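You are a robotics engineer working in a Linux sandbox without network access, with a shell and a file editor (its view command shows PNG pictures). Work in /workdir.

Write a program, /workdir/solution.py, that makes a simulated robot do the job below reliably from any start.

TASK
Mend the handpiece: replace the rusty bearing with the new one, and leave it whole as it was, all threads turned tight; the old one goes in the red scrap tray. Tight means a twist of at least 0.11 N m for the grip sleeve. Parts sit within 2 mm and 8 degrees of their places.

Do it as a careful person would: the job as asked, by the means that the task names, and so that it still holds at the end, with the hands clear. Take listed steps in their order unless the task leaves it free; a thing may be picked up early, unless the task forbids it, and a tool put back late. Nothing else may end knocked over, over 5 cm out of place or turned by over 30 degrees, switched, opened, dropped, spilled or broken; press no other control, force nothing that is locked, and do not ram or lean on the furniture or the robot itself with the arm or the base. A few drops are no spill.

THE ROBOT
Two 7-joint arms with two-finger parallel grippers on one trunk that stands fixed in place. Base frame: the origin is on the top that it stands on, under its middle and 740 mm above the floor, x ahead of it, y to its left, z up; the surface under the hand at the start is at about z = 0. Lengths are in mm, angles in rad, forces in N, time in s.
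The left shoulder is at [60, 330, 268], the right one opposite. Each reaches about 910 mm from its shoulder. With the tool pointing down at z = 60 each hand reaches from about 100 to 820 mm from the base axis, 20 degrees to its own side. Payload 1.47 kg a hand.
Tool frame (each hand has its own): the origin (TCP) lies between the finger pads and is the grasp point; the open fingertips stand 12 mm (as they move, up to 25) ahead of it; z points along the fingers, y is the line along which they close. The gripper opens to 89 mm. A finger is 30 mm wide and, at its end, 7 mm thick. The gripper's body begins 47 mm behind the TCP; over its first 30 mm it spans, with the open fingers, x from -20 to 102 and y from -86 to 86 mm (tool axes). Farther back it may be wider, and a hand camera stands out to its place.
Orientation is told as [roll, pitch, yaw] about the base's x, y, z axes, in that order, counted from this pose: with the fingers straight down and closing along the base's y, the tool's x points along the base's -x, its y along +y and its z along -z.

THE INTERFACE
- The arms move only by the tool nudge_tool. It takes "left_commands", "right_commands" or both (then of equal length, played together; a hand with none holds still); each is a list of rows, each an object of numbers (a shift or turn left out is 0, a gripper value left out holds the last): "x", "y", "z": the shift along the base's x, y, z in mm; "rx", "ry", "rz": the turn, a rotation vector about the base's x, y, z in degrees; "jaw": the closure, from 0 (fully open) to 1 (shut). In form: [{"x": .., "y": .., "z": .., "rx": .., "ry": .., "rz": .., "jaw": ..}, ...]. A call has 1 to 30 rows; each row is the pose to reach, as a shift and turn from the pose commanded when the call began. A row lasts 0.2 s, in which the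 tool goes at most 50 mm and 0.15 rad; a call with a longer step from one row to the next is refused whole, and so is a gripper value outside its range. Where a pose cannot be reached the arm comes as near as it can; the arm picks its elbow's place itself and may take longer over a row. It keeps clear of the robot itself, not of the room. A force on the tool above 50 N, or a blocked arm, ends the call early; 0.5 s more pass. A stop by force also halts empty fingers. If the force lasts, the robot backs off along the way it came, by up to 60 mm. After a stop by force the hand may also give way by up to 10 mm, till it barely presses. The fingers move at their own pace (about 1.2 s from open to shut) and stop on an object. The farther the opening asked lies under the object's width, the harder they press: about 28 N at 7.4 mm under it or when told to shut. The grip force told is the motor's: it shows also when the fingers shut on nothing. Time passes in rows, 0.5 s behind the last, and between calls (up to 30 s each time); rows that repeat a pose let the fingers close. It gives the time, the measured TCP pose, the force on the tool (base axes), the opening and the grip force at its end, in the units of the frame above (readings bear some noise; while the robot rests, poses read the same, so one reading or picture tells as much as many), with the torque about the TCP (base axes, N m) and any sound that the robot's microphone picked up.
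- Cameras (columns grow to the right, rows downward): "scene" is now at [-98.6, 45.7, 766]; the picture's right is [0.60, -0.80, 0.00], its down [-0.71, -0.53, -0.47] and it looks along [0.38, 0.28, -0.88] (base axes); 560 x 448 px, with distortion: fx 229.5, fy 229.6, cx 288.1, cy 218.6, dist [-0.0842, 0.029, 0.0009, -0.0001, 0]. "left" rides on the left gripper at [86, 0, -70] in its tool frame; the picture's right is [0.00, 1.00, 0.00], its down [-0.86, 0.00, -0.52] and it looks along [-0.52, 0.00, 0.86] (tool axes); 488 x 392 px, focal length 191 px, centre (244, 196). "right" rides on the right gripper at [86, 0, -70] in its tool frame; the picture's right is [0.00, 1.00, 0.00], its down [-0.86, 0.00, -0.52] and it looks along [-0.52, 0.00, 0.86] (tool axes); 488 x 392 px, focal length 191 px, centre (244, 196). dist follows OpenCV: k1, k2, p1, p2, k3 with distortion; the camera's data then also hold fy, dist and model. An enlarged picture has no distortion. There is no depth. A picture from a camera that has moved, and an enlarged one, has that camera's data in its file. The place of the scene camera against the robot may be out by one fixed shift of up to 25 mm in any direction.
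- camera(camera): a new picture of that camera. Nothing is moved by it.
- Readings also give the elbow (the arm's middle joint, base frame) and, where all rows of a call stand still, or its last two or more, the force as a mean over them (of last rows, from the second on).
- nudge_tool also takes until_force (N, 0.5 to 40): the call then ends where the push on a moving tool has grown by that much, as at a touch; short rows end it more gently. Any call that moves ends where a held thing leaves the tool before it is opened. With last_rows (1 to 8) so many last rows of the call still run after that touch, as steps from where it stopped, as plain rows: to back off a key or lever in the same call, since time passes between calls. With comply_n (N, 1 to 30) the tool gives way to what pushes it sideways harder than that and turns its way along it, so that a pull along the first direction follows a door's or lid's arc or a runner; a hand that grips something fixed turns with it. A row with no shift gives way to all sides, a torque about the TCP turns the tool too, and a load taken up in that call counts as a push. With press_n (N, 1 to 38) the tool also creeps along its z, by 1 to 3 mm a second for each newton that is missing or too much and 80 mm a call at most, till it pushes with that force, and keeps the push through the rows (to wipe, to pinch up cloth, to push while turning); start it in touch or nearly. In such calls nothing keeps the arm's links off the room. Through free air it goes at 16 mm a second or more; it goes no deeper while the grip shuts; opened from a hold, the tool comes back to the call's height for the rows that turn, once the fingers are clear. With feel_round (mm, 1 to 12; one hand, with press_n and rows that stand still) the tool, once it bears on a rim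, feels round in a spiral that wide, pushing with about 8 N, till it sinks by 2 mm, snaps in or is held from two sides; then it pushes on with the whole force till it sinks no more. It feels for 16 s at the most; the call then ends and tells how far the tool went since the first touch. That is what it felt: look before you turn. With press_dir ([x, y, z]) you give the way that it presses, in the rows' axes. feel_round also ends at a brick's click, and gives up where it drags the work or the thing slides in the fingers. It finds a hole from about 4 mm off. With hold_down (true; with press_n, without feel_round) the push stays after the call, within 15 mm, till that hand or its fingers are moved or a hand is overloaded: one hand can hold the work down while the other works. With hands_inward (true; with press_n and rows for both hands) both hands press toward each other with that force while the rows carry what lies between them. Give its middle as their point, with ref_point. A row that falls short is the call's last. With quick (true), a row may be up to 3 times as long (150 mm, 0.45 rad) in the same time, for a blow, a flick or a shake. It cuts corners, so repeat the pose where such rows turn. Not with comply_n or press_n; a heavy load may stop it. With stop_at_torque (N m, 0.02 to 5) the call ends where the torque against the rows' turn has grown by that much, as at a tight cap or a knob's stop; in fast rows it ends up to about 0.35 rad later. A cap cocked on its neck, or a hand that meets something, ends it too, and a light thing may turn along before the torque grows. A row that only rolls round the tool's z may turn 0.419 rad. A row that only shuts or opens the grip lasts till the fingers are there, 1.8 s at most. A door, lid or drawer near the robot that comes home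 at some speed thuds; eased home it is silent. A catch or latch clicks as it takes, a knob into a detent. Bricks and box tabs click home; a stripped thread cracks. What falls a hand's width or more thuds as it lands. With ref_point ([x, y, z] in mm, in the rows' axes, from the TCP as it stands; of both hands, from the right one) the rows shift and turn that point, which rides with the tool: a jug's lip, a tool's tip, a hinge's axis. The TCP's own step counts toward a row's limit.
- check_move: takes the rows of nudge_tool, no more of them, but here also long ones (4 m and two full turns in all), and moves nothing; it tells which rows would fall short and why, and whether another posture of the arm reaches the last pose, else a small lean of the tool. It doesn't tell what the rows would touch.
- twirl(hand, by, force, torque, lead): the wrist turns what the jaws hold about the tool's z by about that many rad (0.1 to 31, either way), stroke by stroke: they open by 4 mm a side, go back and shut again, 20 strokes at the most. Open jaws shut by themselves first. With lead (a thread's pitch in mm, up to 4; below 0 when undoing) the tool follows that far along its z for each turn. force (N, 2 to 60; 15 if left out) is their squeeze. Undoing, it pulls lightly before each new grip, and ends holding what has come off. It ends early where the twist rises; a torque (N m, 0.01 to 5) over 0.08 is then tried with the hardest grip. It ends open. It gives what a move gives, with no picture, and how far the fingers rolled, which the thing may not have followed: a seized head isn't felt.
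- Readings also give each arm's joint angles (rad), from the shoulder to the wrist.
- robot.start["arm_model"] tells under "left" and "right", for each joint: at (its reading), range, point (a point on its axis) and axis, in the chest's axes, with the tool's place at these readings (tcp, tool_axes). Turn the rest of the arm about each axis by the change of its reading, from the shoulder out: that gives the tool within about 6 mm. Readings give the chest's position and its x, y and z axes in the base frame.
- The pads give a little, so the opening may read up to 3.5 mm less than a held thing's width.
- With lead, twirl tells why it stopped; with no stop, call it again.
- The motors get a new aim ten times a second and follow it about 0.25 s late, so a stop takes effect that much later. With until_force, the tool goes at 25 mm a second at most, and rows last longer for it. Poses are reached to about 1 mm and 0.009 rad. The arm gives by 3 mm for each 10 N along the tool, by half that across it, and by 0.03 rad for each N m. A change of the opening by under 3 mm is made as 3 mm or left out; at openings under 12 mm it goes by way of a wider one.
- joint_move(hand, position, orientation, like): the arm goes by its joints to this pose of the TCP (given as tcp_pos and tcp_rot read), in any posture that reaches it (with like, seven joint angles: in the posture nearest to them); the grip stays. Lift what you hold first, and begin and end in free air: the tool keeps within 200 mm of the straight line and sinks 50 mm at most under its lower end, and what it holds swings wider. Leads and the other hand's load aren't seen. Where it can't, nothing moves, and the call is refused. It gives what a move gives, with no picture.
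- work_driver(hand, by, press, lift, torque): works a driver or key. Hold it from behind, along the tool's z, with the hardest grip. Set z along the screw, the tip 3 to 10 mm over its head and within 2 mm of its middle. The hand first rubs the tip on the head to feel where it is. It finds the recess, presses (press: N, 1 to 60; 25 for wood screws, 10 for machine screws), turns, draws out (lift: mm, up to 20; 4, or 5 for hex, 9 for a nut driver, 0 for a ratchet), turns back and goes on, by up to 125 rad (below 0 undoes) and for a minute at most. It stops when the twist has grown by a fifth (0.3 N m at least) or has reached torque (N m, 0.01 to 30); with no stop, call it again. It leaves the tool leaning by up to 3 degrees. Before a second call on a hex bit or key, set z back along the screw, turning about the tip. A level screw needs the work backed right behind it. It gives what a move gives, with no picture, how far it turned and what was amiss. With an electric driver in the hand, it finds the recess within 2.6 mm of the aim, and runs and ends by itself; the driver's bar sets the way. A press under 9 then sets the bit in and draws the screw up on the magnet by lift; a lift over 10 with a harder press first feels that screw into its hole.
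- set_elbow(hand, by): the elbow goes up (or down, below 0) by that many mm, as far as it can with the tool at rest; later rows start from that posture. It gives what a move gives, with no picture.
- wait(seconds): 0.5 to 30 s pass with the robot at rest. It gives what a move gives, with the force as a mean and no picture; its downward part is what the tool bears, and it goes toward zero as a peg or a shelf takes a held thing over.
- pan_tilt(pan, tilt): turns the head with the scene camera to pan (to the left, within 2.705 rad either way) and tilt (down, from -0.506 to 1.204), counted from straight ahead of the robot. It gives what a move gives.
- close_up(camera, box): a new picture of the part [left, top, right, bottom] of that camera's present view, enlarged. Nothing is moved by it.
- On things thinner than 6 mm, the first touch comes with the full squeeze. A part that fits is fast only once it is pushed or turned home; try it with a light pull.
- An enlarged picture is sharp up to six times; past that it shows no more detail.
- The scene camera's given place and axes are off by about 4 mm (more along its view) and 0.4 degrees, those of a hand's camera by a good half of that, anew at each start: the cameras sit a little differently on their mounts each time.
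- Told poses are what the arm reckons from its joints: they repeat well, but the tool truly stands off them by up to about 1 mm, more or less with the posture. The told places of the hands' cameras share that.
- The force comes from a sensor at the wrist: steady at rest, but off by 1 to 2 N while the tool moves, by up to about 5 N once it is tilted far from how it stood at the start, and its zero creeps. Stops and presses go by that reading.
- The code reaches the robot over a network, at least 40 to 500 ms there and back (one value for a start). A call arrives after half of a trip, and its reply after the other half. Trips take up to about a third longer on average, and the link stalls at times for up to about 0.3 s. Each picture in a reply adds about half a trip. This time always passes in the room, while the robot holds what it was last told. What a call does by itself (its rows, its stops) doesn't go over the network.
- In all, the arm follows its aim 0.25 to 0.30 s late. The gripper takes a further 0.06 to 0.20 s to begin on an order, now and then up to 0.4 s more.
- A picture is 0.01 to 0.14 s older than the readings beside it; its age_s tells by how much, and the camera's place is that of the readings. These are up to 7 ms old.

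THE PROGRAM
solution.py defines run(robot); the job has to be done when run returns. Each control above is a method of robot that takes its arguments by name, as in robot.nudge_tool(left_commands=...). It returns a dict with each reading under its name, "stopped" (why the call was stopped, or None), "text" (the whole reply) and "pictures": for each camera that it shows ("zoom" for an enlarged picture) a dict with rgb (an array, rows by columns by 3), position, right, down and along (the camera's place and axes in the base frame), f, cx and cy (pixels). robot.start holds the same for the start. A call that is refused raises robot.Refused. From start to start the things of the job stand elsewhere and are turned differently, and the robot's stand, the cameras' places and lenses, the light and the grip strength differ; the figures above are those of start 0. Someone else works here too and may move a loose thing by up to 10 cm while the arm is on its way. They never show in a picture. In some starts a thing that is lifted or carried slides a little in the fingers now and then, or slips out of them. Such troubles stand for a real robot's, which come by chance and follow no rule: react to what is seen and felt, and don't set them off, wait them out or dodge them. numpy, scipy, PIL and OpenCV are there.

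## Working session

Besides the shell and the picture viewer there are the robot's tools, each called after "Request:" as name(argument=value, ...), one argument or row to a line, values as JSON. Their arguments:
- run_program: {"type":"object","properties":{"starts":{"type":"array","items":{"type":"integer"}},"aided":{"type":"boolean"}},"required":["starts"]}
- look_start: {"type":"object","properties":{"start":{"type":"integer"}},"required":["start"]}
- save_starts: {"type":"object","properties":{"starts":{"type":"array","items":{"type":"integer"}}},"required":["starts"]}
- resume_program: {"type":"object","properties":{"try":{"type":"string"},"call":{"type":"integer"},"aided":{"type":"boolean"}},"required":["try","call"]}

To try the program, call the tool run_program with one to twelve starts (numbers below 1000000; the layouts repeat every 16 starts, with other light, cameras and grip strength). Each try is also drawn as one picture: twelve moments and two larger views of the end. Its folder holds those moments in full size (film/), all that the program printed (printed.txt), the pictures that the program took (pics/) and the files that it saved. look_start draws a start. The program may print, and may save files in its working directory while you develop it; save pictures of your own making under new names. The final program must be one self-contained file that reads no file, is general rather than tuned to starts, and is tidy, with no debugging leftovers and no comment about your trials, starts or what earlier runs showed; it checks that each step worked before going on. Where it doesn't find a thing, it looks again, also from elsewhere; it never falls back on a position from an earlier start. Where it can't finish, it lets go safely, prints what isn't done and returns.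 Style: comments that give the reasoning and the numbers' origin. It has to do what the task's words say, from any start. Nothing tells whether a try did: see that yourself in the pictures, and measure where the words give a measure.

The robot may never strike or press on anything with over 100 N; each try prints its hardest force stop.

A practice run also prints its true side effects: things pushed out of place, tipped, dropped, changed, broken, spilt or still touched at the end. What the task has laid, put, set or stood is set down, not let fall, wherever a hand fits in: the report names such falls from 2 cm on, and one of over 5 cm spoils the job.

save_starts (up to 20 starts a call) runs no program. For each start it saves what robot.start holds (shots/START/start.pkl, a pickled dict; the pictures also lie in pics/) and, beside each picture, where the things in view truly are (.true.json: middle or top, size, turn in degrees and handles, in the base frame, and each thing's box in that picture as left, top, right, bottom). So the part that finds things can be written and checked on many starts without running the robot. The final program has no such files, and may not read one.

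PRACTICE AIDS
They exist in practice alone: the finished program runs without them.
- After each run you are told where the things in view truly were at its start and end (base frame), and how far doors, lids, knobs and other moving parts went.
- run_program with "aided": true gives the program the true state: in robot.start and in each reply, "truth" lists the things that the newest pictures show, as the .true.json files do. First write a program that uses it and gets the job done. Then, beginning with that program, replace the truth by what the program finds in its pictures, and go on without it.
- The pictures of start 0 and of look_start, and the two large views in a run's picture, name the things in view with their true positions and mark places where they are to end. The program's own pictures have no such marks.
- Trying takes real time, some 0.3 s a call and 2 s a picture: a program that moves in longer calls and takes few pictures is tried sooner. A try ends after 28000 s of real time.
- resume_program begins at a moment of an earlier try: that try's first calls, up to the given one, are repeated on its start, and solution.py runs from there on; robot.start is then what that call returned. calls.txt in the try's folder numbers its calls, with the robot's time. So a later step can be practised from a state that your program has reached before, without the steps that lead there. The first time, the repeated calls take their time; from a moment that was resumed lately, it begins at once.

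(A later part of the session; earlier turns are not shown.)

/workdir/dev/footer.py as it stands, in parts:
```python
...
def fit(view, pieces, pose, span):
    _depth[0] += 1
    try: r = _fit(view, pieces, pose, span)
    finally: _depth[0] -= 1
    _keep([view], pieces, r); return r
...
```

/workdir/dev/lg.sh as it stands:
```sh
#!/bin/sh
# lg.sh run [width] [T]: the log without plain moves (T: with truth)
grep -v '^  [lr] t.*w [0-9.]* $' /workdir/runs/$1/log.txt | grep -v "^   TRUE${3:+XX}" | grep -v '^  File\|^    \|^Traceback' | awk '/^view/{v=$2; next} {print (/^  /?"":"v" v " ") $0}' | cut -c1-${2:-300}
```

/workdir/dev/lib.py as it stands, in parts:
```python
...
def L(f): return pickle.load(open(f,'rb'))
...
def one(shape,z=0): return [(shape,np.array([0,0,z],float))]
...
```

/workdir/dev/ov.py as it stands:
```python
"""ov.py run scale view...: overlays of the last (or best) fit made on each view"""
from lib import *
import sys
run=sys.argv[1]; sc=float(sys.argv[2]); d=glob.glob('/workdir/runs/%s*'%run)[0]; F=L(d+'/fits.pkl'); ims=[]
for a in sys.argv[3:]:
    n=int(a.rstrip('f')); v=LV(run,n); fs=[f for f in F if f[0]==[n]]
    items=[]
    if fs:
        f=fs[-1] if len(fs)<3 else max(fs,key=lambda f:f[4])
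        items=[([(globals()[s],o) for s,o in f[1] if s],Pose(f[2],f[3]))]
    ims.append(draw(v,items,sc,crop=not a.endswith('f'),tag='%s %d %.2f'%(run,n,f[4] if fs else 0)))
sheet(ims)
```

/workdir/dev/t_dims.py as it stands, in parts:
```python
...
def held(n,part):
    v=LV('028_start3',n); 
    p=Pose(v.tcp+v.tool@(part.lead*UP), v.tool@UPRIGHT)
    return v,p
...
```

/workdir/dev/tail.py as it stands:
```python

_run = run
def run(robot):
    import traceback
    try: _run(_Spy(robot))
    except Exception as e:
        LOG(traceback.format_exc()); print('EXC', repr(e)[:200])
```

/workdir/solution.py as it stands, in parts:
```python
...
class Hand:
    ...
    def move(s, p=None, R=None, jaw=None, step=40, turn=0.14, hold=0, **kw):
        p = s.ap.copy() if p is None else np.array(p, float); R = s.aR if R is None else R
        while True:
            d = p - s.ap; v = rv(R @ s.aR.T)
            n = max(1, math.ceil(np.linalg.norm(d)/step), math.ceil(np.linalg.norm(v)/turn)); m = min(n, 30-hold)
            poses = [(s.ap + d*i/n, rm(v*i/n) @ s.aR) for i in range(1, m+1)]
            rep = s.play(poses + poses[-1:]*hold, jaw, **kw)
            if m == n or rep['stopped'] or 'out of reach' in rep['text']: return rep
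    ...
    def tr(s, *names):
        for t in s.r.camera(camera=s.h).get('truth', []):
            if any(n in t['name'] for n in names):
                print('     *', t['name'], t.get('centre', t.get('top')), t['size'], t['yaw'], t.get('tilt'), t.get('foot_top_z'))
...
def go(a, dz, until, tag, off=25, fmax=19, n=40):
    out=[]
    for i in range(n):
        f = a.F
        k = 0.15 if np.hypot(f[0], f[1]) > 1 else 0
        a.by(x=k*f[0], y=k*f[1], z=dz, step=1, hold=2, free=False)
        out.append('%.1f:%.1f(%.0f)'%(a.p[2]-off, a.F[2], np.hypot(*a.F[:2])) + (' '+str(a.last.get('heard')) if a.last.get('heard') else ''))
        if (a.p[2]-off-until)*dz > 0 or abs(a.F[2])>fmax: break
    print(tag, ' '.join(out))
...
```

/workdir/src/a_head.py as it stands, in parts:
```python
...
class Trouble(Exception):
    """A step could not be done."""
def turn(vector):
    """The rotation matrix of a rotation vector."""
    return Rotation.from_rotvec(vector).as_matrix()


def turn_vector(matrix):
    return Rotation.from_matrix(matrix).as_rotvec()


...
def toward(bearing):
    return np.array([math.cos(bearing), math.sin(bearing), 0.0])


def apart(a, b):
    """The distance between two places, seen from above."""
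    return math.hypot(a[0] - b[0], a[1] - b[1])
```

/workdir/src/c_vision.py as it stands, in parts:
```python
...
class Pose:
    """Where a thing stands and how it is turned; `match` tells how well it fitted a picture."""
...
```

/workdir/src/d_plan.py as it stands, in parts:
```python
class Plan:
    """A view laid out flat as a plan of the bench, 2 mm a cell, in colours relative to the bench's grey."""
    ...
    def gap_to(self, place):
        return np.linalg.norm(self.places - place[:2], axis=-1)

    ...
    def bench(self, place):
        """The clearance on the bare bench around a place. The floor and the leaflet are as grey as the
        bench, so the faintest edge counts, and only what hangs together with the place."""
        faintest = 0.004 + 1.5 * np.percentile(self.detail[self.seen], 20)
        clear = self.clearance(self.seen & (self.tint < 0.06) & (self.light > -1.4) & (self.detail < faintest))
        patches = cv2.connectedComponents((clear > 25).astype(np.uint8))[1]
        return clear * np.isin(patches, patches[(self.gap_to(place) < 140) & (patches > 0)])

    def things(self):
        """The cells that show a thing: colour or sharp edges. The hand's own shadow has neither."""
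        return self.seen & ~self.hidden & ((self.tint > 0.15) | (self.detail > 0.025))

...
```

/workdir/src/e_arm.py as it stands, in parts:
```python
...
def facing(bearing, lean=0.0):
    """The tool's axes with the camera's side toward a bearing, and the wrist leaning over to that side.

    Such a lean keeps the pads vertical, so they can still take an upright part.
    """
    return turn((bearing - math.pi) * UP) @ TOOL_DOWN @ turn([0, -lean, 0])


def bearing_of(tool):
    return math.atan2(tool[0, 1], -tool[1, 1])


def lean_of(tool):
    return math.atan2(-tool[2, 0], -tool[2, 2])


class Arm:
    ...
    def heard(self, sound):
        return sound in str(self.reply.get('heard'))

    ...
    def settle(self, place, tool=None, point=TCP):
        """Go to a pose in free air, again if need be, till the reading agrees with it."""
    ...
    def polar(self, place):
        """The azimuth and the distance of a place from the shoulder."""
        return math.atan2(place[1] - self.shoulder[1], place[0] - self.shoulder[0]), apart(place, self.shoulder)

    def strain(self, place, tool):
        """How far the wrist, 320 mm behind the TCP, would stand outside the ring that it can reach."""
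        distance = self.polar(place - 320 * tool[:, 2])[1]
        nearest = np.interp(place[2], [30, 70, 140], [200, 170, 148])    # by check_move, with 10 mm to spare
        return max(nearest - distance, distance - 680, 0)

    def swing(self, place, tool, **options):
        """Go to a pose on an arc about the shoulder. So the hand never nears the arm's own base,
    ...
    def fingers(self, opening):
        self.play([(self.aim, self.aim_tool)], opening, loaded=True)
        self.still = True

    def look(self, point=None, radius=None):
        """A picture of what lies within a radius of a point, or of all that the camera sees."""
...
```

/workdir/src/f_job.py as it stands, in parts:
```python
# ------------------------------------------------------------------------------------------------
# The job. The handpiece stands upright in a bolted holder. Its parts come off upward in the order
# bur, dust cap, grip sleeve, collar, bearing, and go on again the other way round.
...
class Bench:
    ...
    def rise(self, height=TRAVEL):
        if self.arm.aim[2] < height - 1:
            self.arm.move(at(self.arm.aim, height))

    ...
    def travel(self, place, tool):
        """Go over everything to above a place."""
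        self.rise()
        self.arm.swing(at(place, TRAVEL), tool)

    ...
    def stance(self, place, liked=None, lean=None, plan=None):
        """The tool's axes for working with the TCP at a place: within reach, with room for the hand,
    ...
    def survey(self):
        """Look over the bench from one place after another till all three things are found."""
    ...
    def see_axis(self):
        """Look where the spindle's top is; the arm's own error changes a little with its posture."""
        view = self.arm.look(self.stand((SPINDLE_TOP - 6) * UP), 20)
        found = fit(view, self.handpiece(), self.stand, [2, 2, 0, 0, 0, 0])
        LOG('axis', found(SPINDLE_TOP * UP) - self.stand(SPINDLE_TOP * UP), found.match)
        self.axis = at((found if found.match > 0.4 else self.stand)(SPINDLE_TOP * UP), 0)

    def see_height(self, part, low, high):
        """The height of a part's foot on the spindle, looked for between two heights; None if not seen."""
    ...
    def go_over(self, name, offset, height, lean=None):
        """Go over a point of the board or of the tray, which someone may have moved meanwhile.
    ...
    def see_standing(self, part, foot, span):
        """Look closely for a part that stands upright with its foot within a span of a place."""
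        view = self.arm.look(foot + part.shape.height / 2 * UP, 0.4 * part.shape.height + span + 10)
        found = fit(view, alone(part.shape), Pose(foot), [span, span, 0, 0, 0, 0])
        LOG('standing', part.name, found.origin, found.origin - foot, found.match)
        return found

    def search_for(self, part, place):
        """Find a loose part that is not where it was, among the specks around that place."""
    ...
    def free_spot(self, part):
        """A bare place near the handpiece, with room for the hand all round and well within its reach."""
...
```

```bash
cd /workdir && cat > src/g_steps.py <<'EOF'
class Job(Bench):
    def __init__(self, robot):
        super().__init__(robot)
        self.held = None                # the part in the fingers,
        self.in_hand = None             # and its pose in the tool's frame
        self.unloaded = np.zeros(3)     # the force reading with nothing touched

    # ---- small moves ----

    def touch(self, height, step=0.8, force=3.0):
        """Go down to a TCP height. Returns the height at which something was met, or None."""
        arm = self.arm
        reached = arm.move(at(arm.aim, height), step=step, rest=1, until_force=force)
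        return None if reached else arm.tcp[2]

    def ease(self, shift, limit, wring=0.0):
        """Push down or pull up by `shift`, with about `limit` at most. Returns whether it got there.

        A load along the tool bends the arm sideways too, which would jam the part: so give way.
        Wringing to and fro about the part's axis turns most of the friction away from the push.
        """
        arm, way = self.arm, math.copysign(1, shift)
        goal, straight, heights = arm.tcp[2] + shift, arm.aim_tool, []
        trace = []  #DEV
        pivot = self.in_hand.origin if self.held else TCP
        for stroke in range(60):
            load, to_go = arm.force - self.unloaded, way * (goal - arm.tcp[2])
            spare = limit + way * load[2]
            heights.append(way * arm.tcp[2])
            trace.append('%.1f:%.1f(%.0f)' % (arm.tcp[2], load[2], np.hypot(*load[:2])))  #DEV
            done = to_go < 0.3 or (stroke > 0 and (arm.heard('pop') or arm.heard('snap')))
            if done or (stroke > 2 and spare < 3 and heights[-1] - heights[-4] < 0.5):
                break
            # The arm gives by 0.3 mm a newton along the tool and by half of that across it.
            step = np.clip(0.3 * spare, -1, 3.0 if wring and limit > 12 else 1.2)
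            aside = 0.12 * load[:2] * (np.hypot(*load[:2]) > 1)
            arm.move(arm.aim + arm.aim_tool @ pivot + np.r_[aside, way * step],
                     turn(wring * (-1) ** stroke * UP) @ straight, pivot, step=1.5, rest=2, loaded=True)
            self.check_hold()
        LOG('ease', wring, ' '.join(trace))
        if wring:
            arm.move(arm.aim + arm.aim_tool @ pivot + [0.12, 0.12, 0.25] * load, straight, pivot, rest=1, loaded=True)
        return done

    def take(self, part, foot, tool, lead=None):
        """Go down or up along a part that stands upright with its foot at a place, and grip it."""
        arm = self.arm
        if arm.opening < part.width + 10:
            arm.fingers(part.width + 14)
        # However the tool leans, the middle of the pads comes to the same place on the part.
        goal = foot + ((lead or part.lead) - PADS[2]) * UP - tool @ PADS
        if np.linalg.norm(turn_vector(tool @ arm.aim_tool.T)) > 0.5:
            arm.swing(at(goal, arm.aim[2]), tool)
        arm.settle(at(goal, max(arm.aim[2], goal[2])), tool)
        if arm.aim[2] > goal[2] + 0.5 and self.touch(goal[2], step=4, force=6) is not None:
            raise Trouble('the fingers met something on the way to the %s' % part.name)
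        self.unloaded = arm.force.copy()
        arm.fingers(0)
        width = arm.opening
        if abs(width - part.width) > 2:
            arm.fingers(max(width, part.width) + 14)
            raise Trouble('the fingers closed to %.1f mm on the %s' % (width, part.name))
        # The pads centre the part along y.
        self.held, self.in_hand = part, Pose((foot - arm.tcp) @ arm.tool * [1, 0, 1], facing(0, lean_of(tool)).T)

    def release(self):
        self.arm.fingers(self.held.width + 14)
        self.held = None

    def check_hold(self):
        part = self.held
        if part and abs(self.arm.opening - part.width) > 2.5:
            self.held = None
            raise Trouble('the %s is no longer in the fingers' % part.name)

    def held_lean(self):
        """The tool's lean at which the held part is upright."""
        return lean_of(self.in_hand.axes.T)

    def see_held(self):
        """Measure how far the held part has slid down in the fingers since it was gripped."""
        arm, part = self.arm, self.held
        self.check_hold()
        view = arm.look(arm.tcp + arm.tool @ self.in_hand(part.shape.height / 2 * UP), 0.45 * part.shape.height + 13)
        pads = min(part.lead - 15, part.shape.height / 2 + 20) * UP
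        guess = Pose(view.tcp + view.tool @ self.in_hand(pads - 3 * UP), view.tool @ self.in_hand.axes)
        found = fit(view, [(part.shape, -pads)], guess, [0, 0.6, 6, 0.015, 0, 0])
        LOG('held', part.name, (found(-pads) - view.tcp) @ view.tool, found.match, 'was', self.in_hand.origin)
        if found.match > 0.35:
            self.in_hand.origin = (found(-pads) - view.tcp) @ view.tool

    def carry_to(self, foot, tool):
        self.arm.settle(foot, tool, self.in_hand.origin)
        self.check_hold()

    def foot(self):
        return self.arm.tcp + self.arm.tool @ self.in_hand.origin

    def lower(self, height, **options):
        """Lower the held part's foot to a height. Returns the foot's height at a touch, or None."""
        met = self.touch(self.arm.tcp[2] + height - self.foot()[2], **options)
        self.check_hold()
        return None if met is None else self.foot()[2]

    def feel_in(self, mouth, tool, pitch, eased):
        """Lower the held part 5 mm into or over a mouth. From its rim, try again a little aside."""
        for radius, angle in [(0, 0)] + [(1, k * 1.05) for k in range(6)] + [(2, k * 0.63) for k in range(10)]:
            aside = pitch * radius * toward(bearing_of(tool) + angle)
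            self.carry_to(mouth + aside + 5 * UP, tool)
            self.unloaded = self.arm.force.copy()
            met = self.lower(mouth[2] - 5, step=0.6)
            LOG('entry', self.held.name, aside, met)
            if met is None or (eased and self.ease(-3, eased, wring=0.4)):
                return
            self.arm.move(self.arm.aim + 4 * UP, loaded=True)
            self.see_held()
        raise Trouble('the %s does not find its way in' % self.held.name)

    # ---- at the handpiece ----

    def work_tool(self, lean=0.0):
        return self.stance(at(self.axis, 120), lean=lean)

    def stroke_tool(self, way):
        """The tool's axes at the start of a stroke on the sleeve, 1 to screw it down and -1 to undo it.
        The camera sweeps the side that faces away from the arm's base."""
        return facing(self.arm.polar(self.axis)[0] + way * STROKE / 2)

    def come_to_handpiece(self, part, lean=0.0):
        """Bring the open hand over the handpiece, and look where that stands."""
        self.travel(self.axis, self.work_tool(lean))
        self.arm.fingers(part.width + 14)
        self.arm.move(at(self.axis, 222), rest=1)
        self.see_axis()

    def see_on_spindle(self, part):
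        """The height of a part's foot on the spindle, or None; it may be anywhere above its seat."""
        return self.see_height(part, part.seat - 2, SPINDLE_TOP if part in (OLD, NEW) else part.seat + 16)

    def take_off(self, part):
        arm = self.arm
        # The bur is gripped with the lean that the arm will need to reach its block.
        lean = lean_of(self.stance(at(self.board(BUR_BLOCK), 70))) if part is BUR else 0.0
        self.come_to_handpiece(part, lean)
        tool, foot = self.work_tool(lean), self.see_on_spindle(part)
        if foot is None:
            raise Trouble('the %s is not seen on the handpiece' % part.name)
        if abs(foot - part.seat) < 1.2:
            foot = part.seat
        if part is SLEEVE:
            self.unscrew(foot)
        elif part is CAP:
            self.free_cap(foot, tool)
        else:
            self.take(part, at(self.axis, self.wring_up(foot, tool) if part is OLD else foot), tool)
        clear = SPINDLE_TOP + 3
        while self.foot()[2] < clear - 1:
            if part is OLD:
                moved = self.ease(clear - self.foot()[2], 15, wring=0.6)
            else:
                moved = self.ease(1.5, 10) or self.ease(2.5, 15, wring=0.4)
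                if moved and abs(arm.force[2] - self.unloaded[2]) < 2.5:
                    arm.move(arm.aim + max(clear - self.foot()[2], 0) * UP, step=3, rest=1, until_force=4)
            if not moved:
                self.release()
                raise Trouble('the %s does not come off' % part.name)
        self.mounted.remove(part)
        arm.move(arm.aim + 12 * UP)
        self.check_hold()

    def wring_up(self, foot, tool):
        """Work the old bearing up near the spindle's top. It creeps in the pads, so grip deep and anew."""
        for _ in range(6):
            if foot > SPINDLE_TOP - 10:
                break
            self.take(OLD, at(self.axis, foot), tool, 18)
            self.ease(min(SPINDLE_TOP - 6 - foot, 17), 17, wring=0.6)
            self.release()
            foot = self.see_height(OLD, foot - 1, SPINDLE_TOP) or foot
        return foot

    def free_cap(self, foot, tool):
        """Pull the cap out of its snap fit, and end holding it.

        The pads slip at about 18 N. A cap that sits tighter is lifted by the sleeve, which ends 1 mm
        under it and rises by 1 mm a turn; after 2.3 turns the cap can't snap back.
        """
        arm = self.arm
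        for strokes in (5, 1, 0):
            self.take(CAP, at(self.axis, foot), tool)
            self.ease(1.2, 26)
            pull = self.unloaded[2] - arm.force[2]
            if pull < 7:
                return
            arm.move(arm.aim - 0.3 * pull * UP, step=2, rest=1, loaded=True)
            self.release()
            arm.fingers(SLEEVE.width + 14)
            sleeve = self.see_height(SLEEVE, SLEEVE.seat - 2, SLEEVE.seat + 5) or SLEEVE.seat
            for _ in range(strokes):
                self.take(SLEEVE, at(self.axis, sleeve), self.stroke_tool(-1))
                sleeve += STROKE / (2 * math.pi)
                arm.swing(arm.aim + STROKE / (2 * math.pi) * UP, self.stroke_tool(1), loaded=True)
                self.release()
            arm.swing(at(self.axis, CAP.seat + CAP.lead + 4), tool)
            foot = self.see_height(CAP, CAP.seat - 1, CAP.seat + 8) or CAP.seat + 1
        raise Trouble('the dust cap does not come off')

    def twirl(self, way, **options):
        """One stroke on the sleeve. Returns what the robot tells of it."""
        arm = self.arm
        if np.linalg.norm(turn_vector(self.stroke_tool(way) @ arm.tool.T)) > 0.3:
            if arm.opening < SLEEVE.width + 5:
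                arm.fingers(SLEEVE.width + 12)
            arm.swing(at(self.axis, arm.aim[2]), self.stroke_tool(way))
        return arm.do('twirl', by=way * STROKE, force=30 if way < 0 else 20, lead=way, **options)['text']

    def unscrew(self, foot):
        """Undo the sleeve's thread of three turns, and end holding it."""
        self.take(SLEEVE, at(self.axis, foot), self.stroke_tool(-1))
        if not any('come off' in self.twirl(-1) for _ in range(10)):
            self.release()
            raise Trouble('the grip sleeve does not come off its thread')
        self.in_hand.origin[0] = 0

    def put_on(self, part):
        """Thread the held part over the spindle's top, or the bur into it, and let it go there."""
        tool = self.work_tool(self.held_lean())
        self.travel(self.axis, tool)
        self.see_held()
        self.carry_to(at(self.axis, SPINDLE_TOP + 15), tool)
        self.see_axis()
        # The chamfers catch a part that is up to 0.9 mm off. A bearing is a tight fit from the start.
        self.feel_in(at(self.axis, SPINDLE_TOP), tool, 1.0, 15 if part is NEW else 8)
        self.mounted.append(part)
        self.push_down(part)

    def push_down(self, part):
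        """Take the held part down the spindle as far as it goes by the grip alone, and let it go."""
        goal = part.seat + part.rests
        if part is NEW:
            # A leaning hand only starts the bearing; it is wrung home with an upright one.
            self.ease(-3 if self.held_lean() > 0.02 else goal - 1 - self.foot()[2], 17, wring=0.6)
        while part is not NEW and self.foot()[2] > goal + 1:
            if self.foot()[2] < goal + 6 or self.lower(goal + 4, step=2.5, force=4) is None:
                self.lower(goal - 1.5, step=0.6)
            if self.foot()[2] > goal + 1 and not self.ease(-min(self.foot()[2] - goal, 4), 10, wring=0.3):
                break
        if part is BUR:
            self.ease(-3, 8)
        LOG('down', part.name, self.foot()[2])
        self.release()

    def seat(self, part):
        """See that a part on the spindle is down on its seat, and make it fast there."""
        if apart(self.arm.aim, self.axis) > 12 or self.arm.aim[2] > 230:
            self.come_to_handpiece(part)
        for _ in range(5):
            foot = self.see_on_spindle(part)
            if foot is None:
                self.mounted.remove(part)
                raise Trouble('the %s is not seen on the handpiece' % part.name)
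            if foot < part.seat + part.rests + (1.5 if part.rests else 1.0):
                break
            self.take(part, at(self.axis, foot), self.work_tool())
            self.push_down(part)
        else:
            raise Trouble('the %s does not go down to its seat' % part.name)
        if part is SLEEVE:
            self.screw(foot)
        if part is CAP:
            self.snap_on()

    def screw(self, foot):
        """Screw the sleeve down and tight, and measure the twist that it then holds."""
        arm = self.arm
        self.take(SLEEVE, at(self.axis, foot), self.stroke_tool(1))
        for _ in range(11):
            if 'torque asked' in self.twirl(1, torque=0.16):
                break
        self.release()
        foot = self.see_height(SLEEVE, SLEEVE.seat - 2, SLEEVE.seat + 6)
        if foot is None or foot > SLEEVE.seat + 1:
            raise Trouble('the grip sleeve is not down on its thread')
        zero = arm.twist
        trace = []  #DEV
        self.take(SLEEVE, at(self.axis, SLEEVE.seat), facing(bearing_of(arm.aim_tool)))
        for _ in range(15):
            arm.move(arm.aim, turn(-0.005 * UP) @ arm.aim_tool, rest=2, loaded=True)
            twist = arm.twist - zero
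            trace.append('%.3f:%.2f' % (bearing_of(arm.tool), twist))  #DEV
            if twist > 0.14:
                break
        LOG('twist', ' '.join(trace))
        self.release()
        if twist < 0.125:
            raise Trouble('the grip sleeve is not tight')

    def snap_on(self):
        """Press the cap home with the shut fingertips: that takes more than the pads can hold."""
        arm, tool = self.arm, self.work_tool()
        above = at(self.axis, SPINDLE_TOP + 8 + FINGERTIP)
        arm.move(above, tool)
        arm.fingers(0)
        arm.settle(above)
        self.unloaded = arm.force.copy()
        self.touch(SPINDLE_TOP + FINGERTIP - 2, step=1.0)
        self.ease(-4, 42)
        snapped = arm.heard('snap')
        LOG('pressed', arm.tcp[2] - SPINDLE_TOP - FINGERTIP, snapped)
        arm.move(above, step=3, loaded=True)
        arm.fingers(CAP.width + 14)
        if not snapped:    # it may have been home already: try it with a light pull
            self.take(CAP, at(self.axis, CAP.seat), tool)
            loose = self.ease(1.5, 4.5)
            self.lower(CAP.seat, step=0.6)
            self.release()
            if loose:
                raise Trouble('the dust cap does not snap home')

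    # ---- on the bench, the board and the tray ----

    def set_down(self, place, tool):
        """Lower the held part onto the ground at a place, and let it go."""
        part = self.held
        self.carry_to(place + 36 * UP, tool)
        self.see_held()
        self.carry_to(place + 20 * UP, tool)
        # A bearing is held above the fingertips, which then touch first.
        tips = self.foot()[2] - (self.arm.tcp + HAND @ tool.T)[:, 2].min()
        ground = place[2] + max(tips, 0)
        met = self.lower(ground - 6, step=1.0)
        LOG('set down', part.name, met, ground)
        if met is None or met > ground + 8:
            raise Trouble('the %s did not meet its ground' % part.name)
        if tips > -0.5:
            self.arm.move(self.arm.aim + 1.0 * UP)
        self.release()
        self.parked[part] = place

    def park(self):
        """Stand the held part on a free spot of the bench."""
        part = self.held
        for _ in range(5):
            spot = self.free_spot(part)
            tool = self.stance(at(spot, part.lead), lean=self.held_lean())
            self.travel(spot, tool)
            self.check_hold()
            plan = Plan(self.arm.look(spot, 170), spot, 150, 0)
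            try:
                if plan.things()[plan.gap_to(spot) < 24].any():
                    raise Trouble('the spot is taken')
                tool = self.stance(at(spot, part.lead), lean=self.held_lean(), plan=plan)
                self.travel(spot, tool)
                return self.set_down(spot, tool)
            except Trouble as trouble:
                LOG('park', trouble)
                if not self.held:
                    raise
                self.clear = np.minimum(self.clear, self.plan.gap_to(spot) - 15)
        raise Trouble('no place was found for the %s' % part.name)

    def park_bur(self):
        """Stand the held bur in the block on the board."""
        place, tool = self.go_over('board', BUR_BLOCK, 70, self.held_lean())
        if self.arm.strain(at(place, 70), tool) > 10:
            self.put_on(BUR)
            raise Trouble('the bur needs another grip to reach its block')
        self.see_held()
        self.carry_to(at(place, BLOCK_TOP + 15), tool)
        found = fit(self.arm.look(at(place, BLOCK_TOP), 28), BOARD[:4], self.board, [4, 4, 0, 0, 0, 0.04])
        LOG('block', found(BUR_BLOCK) - place, found.match)
        if found.match < 0.3:
            raise Trouble('the board is not where it was')
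        self.board = found
        self.see_held()
        self.feel_in(at(found(BUR_BLOCK), BLOCK_TOP - 2), tool, 2.5, 0)
        met = self.lower(BLOCK_FLOOR - 3, step=1.0)
        LOG('bur in block', met)
        if met is None or met > BLOCK_FLOOR + 6:
            raise Trouble('the bur did not go into its block')
        self.release()
        self.on_board[BUR] = at(BUR_BLOCK, BLOCK_FLOOR)

    def scrap(self):
        """Lay the held bearing into the tray, and see that it lies there."""
        place, tool = self.go_over('tray', np.zeros(3), TRAY_FLOOR + FINGERTIP)
        self.set_down(at(place, TRAY_FLOOR), tool)
        self.arm.move(self.arm.aim + 30 * UP, rest=1)
        found = self.see_standing(OLD, at(place, TRAY_FLOOR), 14)
        if found.match > 0.4:
            self.parked[OLD] = found.origin

    def fetch(self, part):
        """Pick up a part from the board or from the bench, wherever it stands by now."""
        arm = self.arm
        if part in self.on_board:
            offset = self.on_board[part]
            place, tool = self.go_over('board', offset, offset[2] + part.lead)
            ground = BOARD_TOP
        else:
            for attempt in range(2):
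                place = self.parked[part]
                self.travel(place, self.stance(place + part.lead * UP))
                if attempt or self.see_standing(part, place, 7).match > 0.5:
                    break
                self.search_for(part, place)
            plan = Plan(arm.look(place, 170), place, 150, 0)
            tool, ground = self.stance(place + part.lead * UP, plan=plan), place[2]
            self.travel(place, tool)
        arm.fingers(part.width + 14)
        arm.settle(place + (part.shape.height + 20) * UP, tool, PADS)
        if part is BUR:    # its foot is hidden in the block
            found = fit(arm.look(at(place, BLOCK_TOP), 28), BOARD[:4], self.board, [4, 4, 0, 0, 0, 0.04])
            found.origin = found(self.on_board[BUR])
            LOG('block', found.origin - place, found.match)
            arm.look(at(place, 45), 25)  #DEV
        else:
            found = self.see_standing(part, place, 7)
        if found.match < 0.4:
            raise Trouble('the %s is not where it was' % part.name)
        # The lowest corner of the fingertips stays 1 mm above the ground.
        lead = max(part.lead, ground + 1 + FINGERTIP + 15 * abs(tool[2, 0]) - place[2])
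        self.take(part, found.origin, tool, lead)
        self.on_board.pop(part, None)
        self.parked.pop(part, None)
        arm.move(arm.aim + 26 * UP, step=3, until_force=8)
        self.check_hold()

    # ---- the order of work ----

    def recover(self, part):
        """Find a part that has left the fingers: it has dropped onto the spindle or onto the bench."""
        place = at(self.arm.aim, 0)
        self.arm.look()  #DEV
        if apart(place, self.axis) < 30:
            self.come_to_handpiece(part)
            if self.see_on_spindle(part) is not None:
                self.mounted.append(part)
                return
        self.search_for(part, place)

    def lost(self, part):
        return part is not self.held and part not in self.mounted and part not in self.loose()

    def remove(self, part):
        if self.lost(part):
            self.recover(part)
        if part in self.mounted:
            self.take_off(part)
        elif part is OLD and not self.held:
            self.fetch(part)
        if self.held:
            {BUR: self.park_bur, OLD: self.scrap}.get(part, self.park)()

    def install(self, part):
        if self.held:    # it would not go on: set it down for a fresh grip
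            self.park_bur() if part is BUR else self.park()
        if self.lost(part):
            self.recover(part)
        if part not in self.mounted:
            self.fetch(part)
            self.put_on(part)
        self.seat(part)

    def persist(self, step, *arguments):
        """Do a step; after a trouble, get clear and do it again from what is then found."""
        for attempts_left in range(3, -1, -1):
            LOG('==== step', step.__name__, *[a.name for a in arguments], attempts_left)
            try:
                return step(*arguments)
            except Trouble as trouble:
                LOG('TROUBLE', trouble)
                self.arm.look()  #DEV
                if not attempts_left:
                    raise
                self.rise()

    def work(self):
        self.survey()
        self.persist(self.measure_camera)
        for part in (BUR, CAP, SLEEVE, COLLAR, OLD):
            self.persist(self.remove, part)
        for part in (NEW, COLLAR, SLEEVE, CAP, BUR):
            self.persist(self.install, part)
        self.rise(400)
        print('done')


EOF
cat > dev/build.sh <<'EOF'
#!/bin/sh
# build.sh [extra files]: solution.py = src + dev hooks + extra
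cd /workdir; cat src/[a-z]_*.py dev/footer.py "$@" dev/tail.py > solution.py; python3 -m pyflakes solution.py 2>/dev/null | grep -v redefin; python3 -m py_compile solution.py
EOF
dev/build.sh; python3 -m pyflakes --version
cat > dev/t_stance.py <<'EOF'
from lib import *
st=L('/workdir/shots/0/start.pkl')
j=Job(NS(start=st)); j.arm=j.arms[0]
def LOG(*a): print(*[np.round(x,2) if not isinstance(x,str) else x for x in a])
for s in range(16):
    import json
    T={}
    for f in glob.glob('/workdir/shots/%d/pics/*.true.json'%s):
        for t in json.load(open(f))['things']: T[t['name']]=t
    try: ax=np.array(T['grip sleeve']['centre']); nb=np.array(T['new bearing']['centre']); tr=T['red scrap tray']
    except KeyError as e: print(s,'no',e); continue
    j.axis=at(ax,0); j.tray=Pose(at(tr['centre'],0),turn(math.radians(tr['yaw'])*UP))
    R=turn(math.radians(T['new bearing']['yaw'])*UP); j.board=Pose(at(nb,0)-R@BEARING_PEG,R)
    print('--',s,j.board.origin.round()); t=time.time()
    j.stance(at(j.axis,120),lean=0); j.stance(at(j.board(BUR_BLOCK),70)); j.stance(at(nb,37)); j.stance(at(j.tray.origin,29))
print(time.time()-t)
EOF
./py dev/t_stance.py
```

```text
-- 0 [177. 217.   0.]
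1 no 'new bearing'
-- 2 [312. 312.   0.]
3 no 'red scrap tray'
4 no 'new bearing'
-- 5 [341. 295.   0.]
6 no 'red scrap tray'
7 no 'new bearing'
8 no 'red scrap tray'
9 no 'new bearing'
10 no 'new bearing'
11 no 'new bearing'
12 no 'new bearing'
13 no 'new bearing'
-- 14 [242. 295.   0.]
15 no 'red scrap tray'
python3.13: No module named pyflakes
Traceback (most recent call last):
  File "/workdir/dev/t_stance.py", line 16, in <module>
    print(time.time()-t)
          ~~~~~~~~~~~^~
TypeError: unsupported operand type(s) for -: 'float' and 'dict'
```

```bash
cd /workdir && sed -i 's/^def LOG(\*a): print(.*/import lib; lib.LOG=lambda *a: print(*[np.round(x,2) if not isinstance(x,str) else x for x in a])/; s/; t=time.time()/; t0=time.time()/; s/time.time()-t)/time.time()-t0)/' dev/t_stance.py && ./py dev/t_stance.py | grep -v " no "
```

```text
-- 0 [177. 217.   0.]
stance [265. 172. 120.] 0.0 0 30.0
stance [196.71 220.22  70.  ] -0.61 0.0 11.07
stance [158. 237.  37.] -0.15 0.2 -20.95
stance [225.  88.  29.] -0.92 0.0 10.16
-- 2 [312. 312.   0.]
stance [265. 172. 120.] 0.0 0 30.0
stance [331.47 317.07  70.  ] 0.0 0.0 30.0
stance [291. 329.  37.] -0.61 0.0 9.95
stance [350. 180.  29.] 0.46 0.0 11.08
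-- 5 [341. 295.   0.]
stance [265. 172. 120.] 0.0 0 30.0
stance [360.47 300.07  70.  ] 0.0 0.0 30.0
stance [320. 312.  37.] -0.46 0.0 10.38
stance [339. 105.  29.] -0.15 0.0 11.67
-- 14 [242. 295.   0.]
stance [265. 172. 120.] 0.0 0 30.0
stance [260.88 288.48  70.  ] 0.0 0.0 30.0
stance [234. 321.  37.] -0.31 0.08 -3.51
stance [199. 114.  29.] -1.69 0.0 6.48
0.9623308181762695
```

Request:
run_program(
  starts=[0,9,12,4],
  aided=true,
)

```text
start 0: the program ran to its end; ended at 500 s after 287 calls; force stops 0; side effects: hp board is still touched; picture: runs/036_start0/film.png
truly, at the start (base frame, mm): new bearing middle [158.0, 237.0, 21.0], turned -82.0 degrees; trimming bur middle [265.0, 172.0, 169.0], turned -90.0 degrees; grip sleeve middle [265.0, 172.0, 118.0], turned -90.0 degrees; dust cap middle [265.0, 172.0, 156.0], turned -90.0 degrees; scrap top [225.0, 88.0, 4.0], turned -18.0 degrees; red scrap tray middle [225.0, 88.0, 10.0], turned -18.0 degrees; yellow lower cast middle [249.0, -57.0, 17.0], turned -90.0 degrees; handpiece leaflet middle [584.0, 172.0, 133.0], turned -90.0 degrees
truly, at the end (base frame, mm): new bearing middle [159.0, 236.0, 20.0], turned -82.0 degrees; trimming bur middle [198.0, 219.0, 36.0], turned -128.0 degrees; grip sleeve middle [379.0, 150.0, 32.0], turned -79.0 degrees; dust cap middle [358.0, 240.0, 5.0], turned -40.0 degrees; scrap top [225.0, 88.0, 4.0], turned -18.0 degrees; parts board middle [178.0, 216.0, 13.0], turned -82.0 degrees; red scrap tray middle [225.0, 88.0, 10.0], turned -18.0 degrees; yellow lower cast middle [249.0, -57.0, 17.0], turned -90.0 degrees; black mounting plate middle [250.0, -152.0, 7.0], turned -90.0 degrees; handpiece leaflet middle [584.0, 172.0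, 133.0], turned -90.0 degrees; upper articulator frame middle [403.0, -100.0, 10.0], turned -90.0 degrees
EXC Trouble('the fingers met something on the way to the new bearing')

start 9: the program ran to its end; ended at 540 s after 314 calls; force stops 0; side effects: hp board is still touched; picture: runs/036_start9/film.png
truly, at the start (base frame, mm): trimming bur middle [165.0, 172.0, 169.0], turned -90.0 degrees; grip sleeve middle [165.0, 172.0, 118.0], turned -90.0 degrees; dust cap middle [165.0, 172.0, 156.0], turned -90.0 degrees; scrap top [223.0, 96.0, 4.0], turned -143.0 degrees; handpiece leaflet middle [507.0, 167.0, 133.0], turned -90.0 degrees; red scrap tray middle [223.0, 96.0, 10.0], turned -143.0 degrees; upper articulator frame middle [303.0, -100.0, 10.0], turned -90.0 degrees; yellow lower cast middle [149.0, -57.0, 17.0], turned -90.0 degrees
truly, at the end (base frame, mm): new bearing middle [51.0, 200.0, 20.0], turned -84.0 degrees; trimming bur middle [89.0, 182.0, 36.0], turned -64.0 degrees; grip sleeve middle [299.0, 299.0, 32.0], turned -86.0 degrees; scrap top [223.0, 96.0, 4.0], turned -143.0 degrees; parts board middle [69.0, 179.0, 13.0], turned -84.0 degrees; red scrap tray middle [223.0, 96.0, 10.0], turned -143.0 degrees; yellow lower cast middle [149.0, -57.0, 17.0], turned -90.0 degrees; black mounting plate middle [150.0, -152.0, 7.0], turned -90.0 degrees; upper articulator frame middle [303.0, -100.0, 10.0], turned -90.0 degrees; plaster mould middle [155.0, -651.0, 14.0], turned -90.0 degrees; guide pin middle [314.0, -554.0, 61.0], turned -90.0 degrees; gold flask bottom middle [155.0, -773.0, 17.0], turned -90.0 degrees; handpiece leaflet middle [507.0, 167.0, 133.0], turned -90.0 degrees
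EXC Trouble('the fingers met something on the way to the new bearing')

start 12: the program ran to its end; ended at 1084 s after 494 calls; force stops 0; side effects: none; picture: runs/036_start12/film.png
truly, at the start (base frame, mm): grip sleeve middle [265.0, 172.0, 118.0], turned -90.0 degrees; dust cap middle [265.0, 172.0, 156.0], turned -90.0 degrees; scrap top [265.0, 59.0, 4.0], turned -90.0 degrees; red scrap tray middle [265.0, 59.0, 10.0], turned -90.0 degrees
truly, at the end (base frame, mm): trimming bur middle [265.0, 172.0, 169.0], turned -107.0 degrees; grip sleeve middle [265.0, 172.0, 118.0], turned -114.0 degrees; dust cap middle [265.0, 172.0, 156.0], turned 52.0 degrees; scrap top [265.0, 59.0, 4.0], turned -90.0 degrees; red scrap tray middle [265.0, 59.0, 10.0], turned -90.0 degrees; parts board middle [374.0, 221.0, 13.0], turned -85.0 degrees; handpiece leaflet middle [584.0, 172.0, 133.0], turned -90.0 degrees
done

start 4: the program ran to its end; ended at 1062 s after 474 calls; force stops 0; side effects: none; picture: runs/036_start4/film.png
truly, at the start (base frame, mm): grip sleeve middle [215.0, 422.0, 118.0], turned -90.0 degrees; dust cap middle [215.0, 422.0, 156.0], turned -90.0 degrees; scrap top [106.0, 592.0, 4.0], turned 3.0 degrees; lower articulator frame middle [250.0, -20.0, 14.0], turned -90.0 degrees; red post middle [364.0, -136.0, 50.0], turned -90.0 degrees; articulator leaflet middle [579.0, -20.0, 133.0], turned -90.0 degrees; upper articulator frame middle [353.0, 150.0, 10.0], turned -90.0 degrees; cross bar middle [385.0, -20.0, 4.0], turned -90.0 degrees
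truly, at the end (base frame, mm): trimming bur middle [215.0, 422.0, 169.0], turned -79.0 degrees; grip sleeve middle [215.0, 422.0, 118.0], turned -82.0 degrees; dust cap middle [215.0, 422.0, 156.0], turned -104.0 degrees; scrap top [106.0, 592.0, 4.0], turned 3.0 degrees; parts board middle [312.0, 463.0, 13.0], turned -104.0 degrees; red scrap tray middle [106.0, 592.0, 10.0], turned 3.0 degrees; handpiece leaflet middle [534.0, 422.0, 133.0], turned -90.0 degrees; yellow lower cast middle [199.0, 193.0, 17.0], turned -90.0 degrees; flask clamp middle [245.0, -685.0, 103.0], turned -90.0 degrees
done
```

```bash
cd /workdir; awk '/==== step install new bearing 3/{f=1} f' runs/036_start0/log.txt | head -32 | cut -c1-260; dev/lg.sh 036_start0 200 | grep -v "^  \|stance\|ease" | head -60
```

```text
==== step install new bearing 3
stance [158.82, 236.99, 37.0] -0.15 0.2 -20.95
  l t428 c222 [223.9, 89.3, 237.9] b-99 tilt [2.0, -5.0] F [0.5, 0.7, -0.6] q137 [1.1, -0.1, -0.7] w 26.8 
  l t430 c223 [158.2, 237.1, 237.9] b-52 tilt [-123.0, 155.0] F [0.3, 0.8, -0.5] q137 [0.8, -0.0, -0.1] w 26.8 
  l t431 c224 [158.6, 236.7, 238.0] b-52 tilt [-124.0, 157.0] F [0.2, 0.9, -0.5] q137 [0.8, -0.0, -0.1] w 26.8 
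view 38
board again [176.82, 216.99, 0.0] 0.83
view 39
board fits [0.15, 0.17, 0.74, 0.2]
  l t434 c227 [158.6, 236.7, 238.0] b-52 tilt [-124.0, 157.0] F [0.1, 0.9, -0.4] q137 [0.8, -0.0, -0.1] w 26.8 
  l t436 c228 [161.6, 233.9, 63.0] b-52 tilt [-124.0, 157.0] F [0.0, 0.9, -0.4] q137 [1.2, -0.7, 0.3] w 26.8 
  l t437 c229 [161.6, 233.9, 63.0] b-52 tilt [-124.0, 157.0] F [0.2, 0.9, -0.3] q137 [1.2, -0.7, 0.3] w 26.8 
  l t438 c230 [161.5, 233.9, 63.0] b-52 tilt [-124.0, 157.0] F [0.1, 0.9, -0.3] q137 [1.2, -0.7, 0.3] w 26.8 
  l t439 c231 [161.9, 233.0, 62.4] b-52 tilt [-124.0, 157.0] F [0.0, 0.9, -0.4] q137 [1.2, -0.7, 0.3] w 26.8 
view 40
standing new bearing [158.74, 236.62, 18.0] [-0.31, -0.0, 0.0] 0.93
  l t441 c233 [161.9, 233.1, 62.3] b-52 tilt [-124.0, 157.0] F [0.0, 0.9, -0.4] q137 [1.2, -0.7, 0.3] w 26.8 
  l t442 c234 [160.8, 233.1, 62.4] b-52 tilt [-125.0, 156.0] F [0.1, 1.1, -0.3] q137 [1.2, -0.7, 0.3] w 26.8 
  l t443 c235 [160.9, 233.1, 62.4] b-52 tilt [-125.0, 156.0] F [0.0, 1.1, -0.3] q137 [1.2, -0.7, 0.3] w 26.8 
  l t444 c236 [160.9, 233.1, 62.4] b-52 tilt [-125.0, 156.0] F [0.0, 1.0, -0.4] q137 [1.2, -0.7, 0.3] w 26.8 
   TRUE new bearing [159, 237, 20] tilt 0; trimming bur [197, 219, 36] tilt 1
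  l t446 c237 [161.4, 233.5, 37.5] b-52 tilt [-125.0, 156.0] F [-0.1, 1.1, 0.1] q137 [1.4, -1.0, 0.4] w 26.8 
TROUBLE the fingers met something on the way to the new bearing
   TRUE trimming bur [198, 220, 36] tilt 1
  l t447 c238 [161.5, 233.5, 37.6] b-52 tilt [-125.0, 156.0] F [-0.1, 1.1, 0.0] q137 [1.4, -1.0, 0.4] w 26.8 
   TRUE trimming bur [197, 219, 36] tilt 1
view 41
   TRUE new bearing [159, 237, 21] tilt 0; trimming bur [198, 220, 36] tilt 1
  l t449 c240 [161.2, 233.9, 237.7] b-52 tilt [-122.0, 155.0] F [0.1, 1.5, -0.5] q137 [1.5, -0.5, 0.5] w 26.8 
==== step install new bearing 2
stance [159.05, 236.62, 37.0] -0.15 0.2 -20.88
  l t450 c241 [159.1, 236.6, 238.2] b-52 tilt [-124.0, 157.0] F [-0.2, 0.9, -0.4] q137 [1.5, -0.4, 0.5] w 26.8 
v2 holder [556.0, 12.0, 0.0] 0.43 [572.42, 21.7, 0.0] 0.14
v3 holder [264.0, 170.0, 0.0] 0.37 [264.97, 172.05, 0.0] 0.7
v3 board [178.0, 218.0, 0.0] 0.72
v3 tray [226.0, 88.0, 0.0] 0.79
v4 board fits [0.16, 0.18, 0.74, 0.21]
v4 ==== step measure_camera 3
v5 first [266.41, 171.84, 0.0] 0.65
v11 fits [[267.49, 172.25, 0.51], [266.92, 176.29, 0.39], [264.85, 173.93, 0.58], [262.9, 173.47, 0.57], [262.01, 171.25, 0.35], [263.55, 171.0, 0.59]]
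v11 mount [264.96, 172.12, -0.51, 0.84, 3.59] [264.86, 172.26, 0.22] [0.62, -1.07] 0.75 [-1.47, 0.65, 4.12] [-1.97, 2.85, -0.07]
v11 ==== step remove bur 3
v12 axis [-0.39, -0.01, 0.0] 0.68
v13 height bur [-0.05, -0.06, 143.05] 0.67
v14 board again [176.05, 216.66, 0.0] 0.86
v15 board fits [0.15, 0.17, 0.79, 0.2]
v16 held bur [-0.35, 0.42, 60.15] 0.57 was [-0.35, 0.0, 60.0]
v17 block [0.58, -0.06, 0.0] 0.47
v18 held bur [-0.35, -0.16, 60.17] 0.66 was [-0.35, 0.42, 60.15]
v18 entry bur [0.0, -0.0, 0.0] None
v18 bur in block 9.53
v18 ==== step remove dust cap 3
v19 axis [0.24, -0.07, -0.0] 0.76
v20 height dust cap [0.01, 0.02, 151.11] 0.71
v20 spot cost 115.04 [358.0, 240.0]
v22 held dust cap [-0.04, 0.11, 24.65] 0.87 was [-0.04, 0.0, 25.5]
v22 set down dust cap 1.05 0.35
v22 ==== step remove grip sleeve 3
v23 axis [0.13, -0.09, -0.0] 0.74
v24 height grip sleeve [0.09, 0.11, 86.36] 0.75
v24 spot cost 115.03 [378.0, 150.0]
v26 held grip sleeve [-0.0, 0.32, 35.4] 0.85 was [0.0, 0.0, 35.7]
v26 set down grip sleeve 0.4 0.0
v26 ==== step remove collar 3
v27 axis [0.0, -0.19, -0.0] 0.76
v28 height collar [0.03, 0.04, 129.36] 0.67
v28 spot cost 115.26 [310.0, 278.0]
v30 held collar [-0.49, 0.16, 26.23] 0.9 was [-0.49, -0.0, 26.1]
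v30 set down collar 0.17 0.0
v30 ==== step remove rusty bearing 3
v31 axis [0.21, -0.01, -0.0] 0.73
v32 height rusty bearing [0.07, 0.09, 124.18] 0.67
v33 height rusty bearing [-0.1, -0.12, 143.52] 0.56
v34 height rusty bearing [-0.2, -0.25, 156.43] 0.64
v35 tray again [224.0, 90.0, 0.0] 0.84
v36 held rusty bearing [-0.29, 0.18, 19.13] 0.79 was [-0.29, -0.0, 18.57]
v36 set down rusty bearing 10.17 9.87
v37 standing rusty bearing [224.66, 88.99, 4.0] [0.66, -1.01, 0.0] 0.73
v37 ==== step install new bearing 3
v38 board again [176.82, 216.99, 0.0] 0.83
v39 board fits [0.15, 0.17, 0.74, 0.2]
v40 standing new bearing [158.74, 236.62, 18.0] [-0.31, -0.0, 0.0] 0.93
v40 TROUBLE the fingers met something on the way to the new bearing
v41 ==== step install new bearing 2
v42 board again [177.05, 216.62, 0.0] 0.83
v43 board fits [0.15, 0.18, 0.77, 0.21]
v44 standing new bearing [158.66, 237.03, 18.0] [-0.55, 0.52, 0.0] 0.91
v44 TROUBLE the fingers met something on the way to the new bearing
v45 ==== step install new bearing 1
v46 board again [177.21, 216.51, 0.0] 0.83
v47 board fits [0.15, 0.18, 0.78, 0.19]
v48 standing new bearing [159.09, 236.52, 18.0] [-0.5, 0.3, 0.0] 0.91
```

```bash
cd /workdir && grep -n "^ *23[5-8]\b" runs/036_start0/calls.txt | cut -c1-400; sed -n 1,3p runs/036_start0/calls.txt | cut -c1-300; awk '/==== step install new bearing 3/{f=1} f' runs/036_start9/log.txt | grep -B3 -A3 TROUBLE | head -30| cut -c1-220; ./py dev/ov.py 036_start0 1.6 41f 40f
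```

```text
235:235 442.6 s nudge_tool
236:236 443.6 s nudge_tool
237:237 445.9 s nudge_tool
238:238 446.9 s nudge_tool
1 3.5 s joint_move
2 4.8 s joint_move
3 5.8 s nudge_tool
  l t484 c270 [53.6, 195.7, 62.5] b-59 tilt [-124.0, 204.0] F [0.1, -0.1, -0.4] q137 [2.0, -0.9, 0.9] w 26.4 
   TRUE new bearing [51, 200, 20] tilt 0; trimming bur [90, 181, 36] tilt 1
  l t486 c271 [53.2, 195.7, 38.0] b-59 tilt [-123.0, 203.0] F [-0.1, -0.2, -0.1] q137 [2.1, -1.2, 1.0] w 26.4 
TROUBLE the fingers met something on the way to the new bearing
   TRUE trimming bur [90, 181, 36] tilt 2
  l t487 c272 [53.2, 195.8, 38.0] b-59 tilt [-123.0, 203.0] F [-0.2, -0.3, -0.2] q137 [2.1, -1.2, 1.0] w 26.4 
view 42
--
  l t500 c283 [53.5, 196.2, 62.0] b-58 tilt [-125.0, 203.0] F [-0.2, -0.3, -0.6] q137 [2.1, -1.0, 1.0] w 26.4 
   TRUE new bearing [51, 200, 20] tilt 0; trimming bur [89, 182, 36] tilt 0; parts board [69, 180, 13] tilt 0
  l t503 c284 [53.8, 195.9, 38.1] b-58 tilt [-125.0, 203.0] F [0.0, 0.2, 0.1] q137 [2.1, -1.2, 1.0] w 26.4 
TROUBLE the fingers met something on the way to the new bearing
  l t504 c285 [53.8, 195.9, 38.1] b-58 tilt [-125.0, 203.0] F [-0.3, 0.4, -0.2] q137 [2.1, -1.2, 1.0] w 26.4 
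view 46
   TRUE new bearing [51, 200, 21] tilt 0
--
  l t520 c299 [53.9, 195.9, 62.6] b-58 tilt [-125.0, 203.0] F [-0.1, 0.0, -0.3] q137 [2.1, -1.0, 1.0] w 26.4 
   TRUE new bearing [51, 200, 20] tilt 0
  l t522 c300 [53.5, 195.6, 37.8] b-58 tilt [-124.0, 201.0] F [0.0, 0.0, 0.1] q137 [2.1, -1.2, 1.0] w 26.4 
TROUBLE the fingers met something on the way to the new bearing
  l t524 c301 [53.6, 195.6, 37.8] b-58 tilt [-125.0, 203.0] F [-0.1, 0.1, -0.1] q137 [2.1, -1.2, 1.0] w 26.4 
view 50
   TRUE new bearing [51, 200, 21] tilt 0
--
  l t536 c311 [53.9, 195.7, 62.5] b-59 tilt [-124.0, 204.0] F [0.1, -0.2, -0.3] q137 [2.1, -1.0, 1.0] w 26.4 
   TRUE new bearing [51, 200, 20] tilt 0; parts board [69, 179, 13] tilt 0
  l t538 c312 [54.2, 195.5, 37.9] b-59 tilt [-124.0, 204.0] F [-0.1, 0.0, 0.2] q137 [2.1, -1.2, 1.0] w 26.4 
TROUBLE the fingers met something on the way to the new bearing
  l t539 c313 [54.3, 195.6, 37.9] b-59 tilt [-124.0, 204.0] F [-0.2, -0.2, 0.2] q137 [2.1, -1.2, 1.0] w 26.4 
view 54
```

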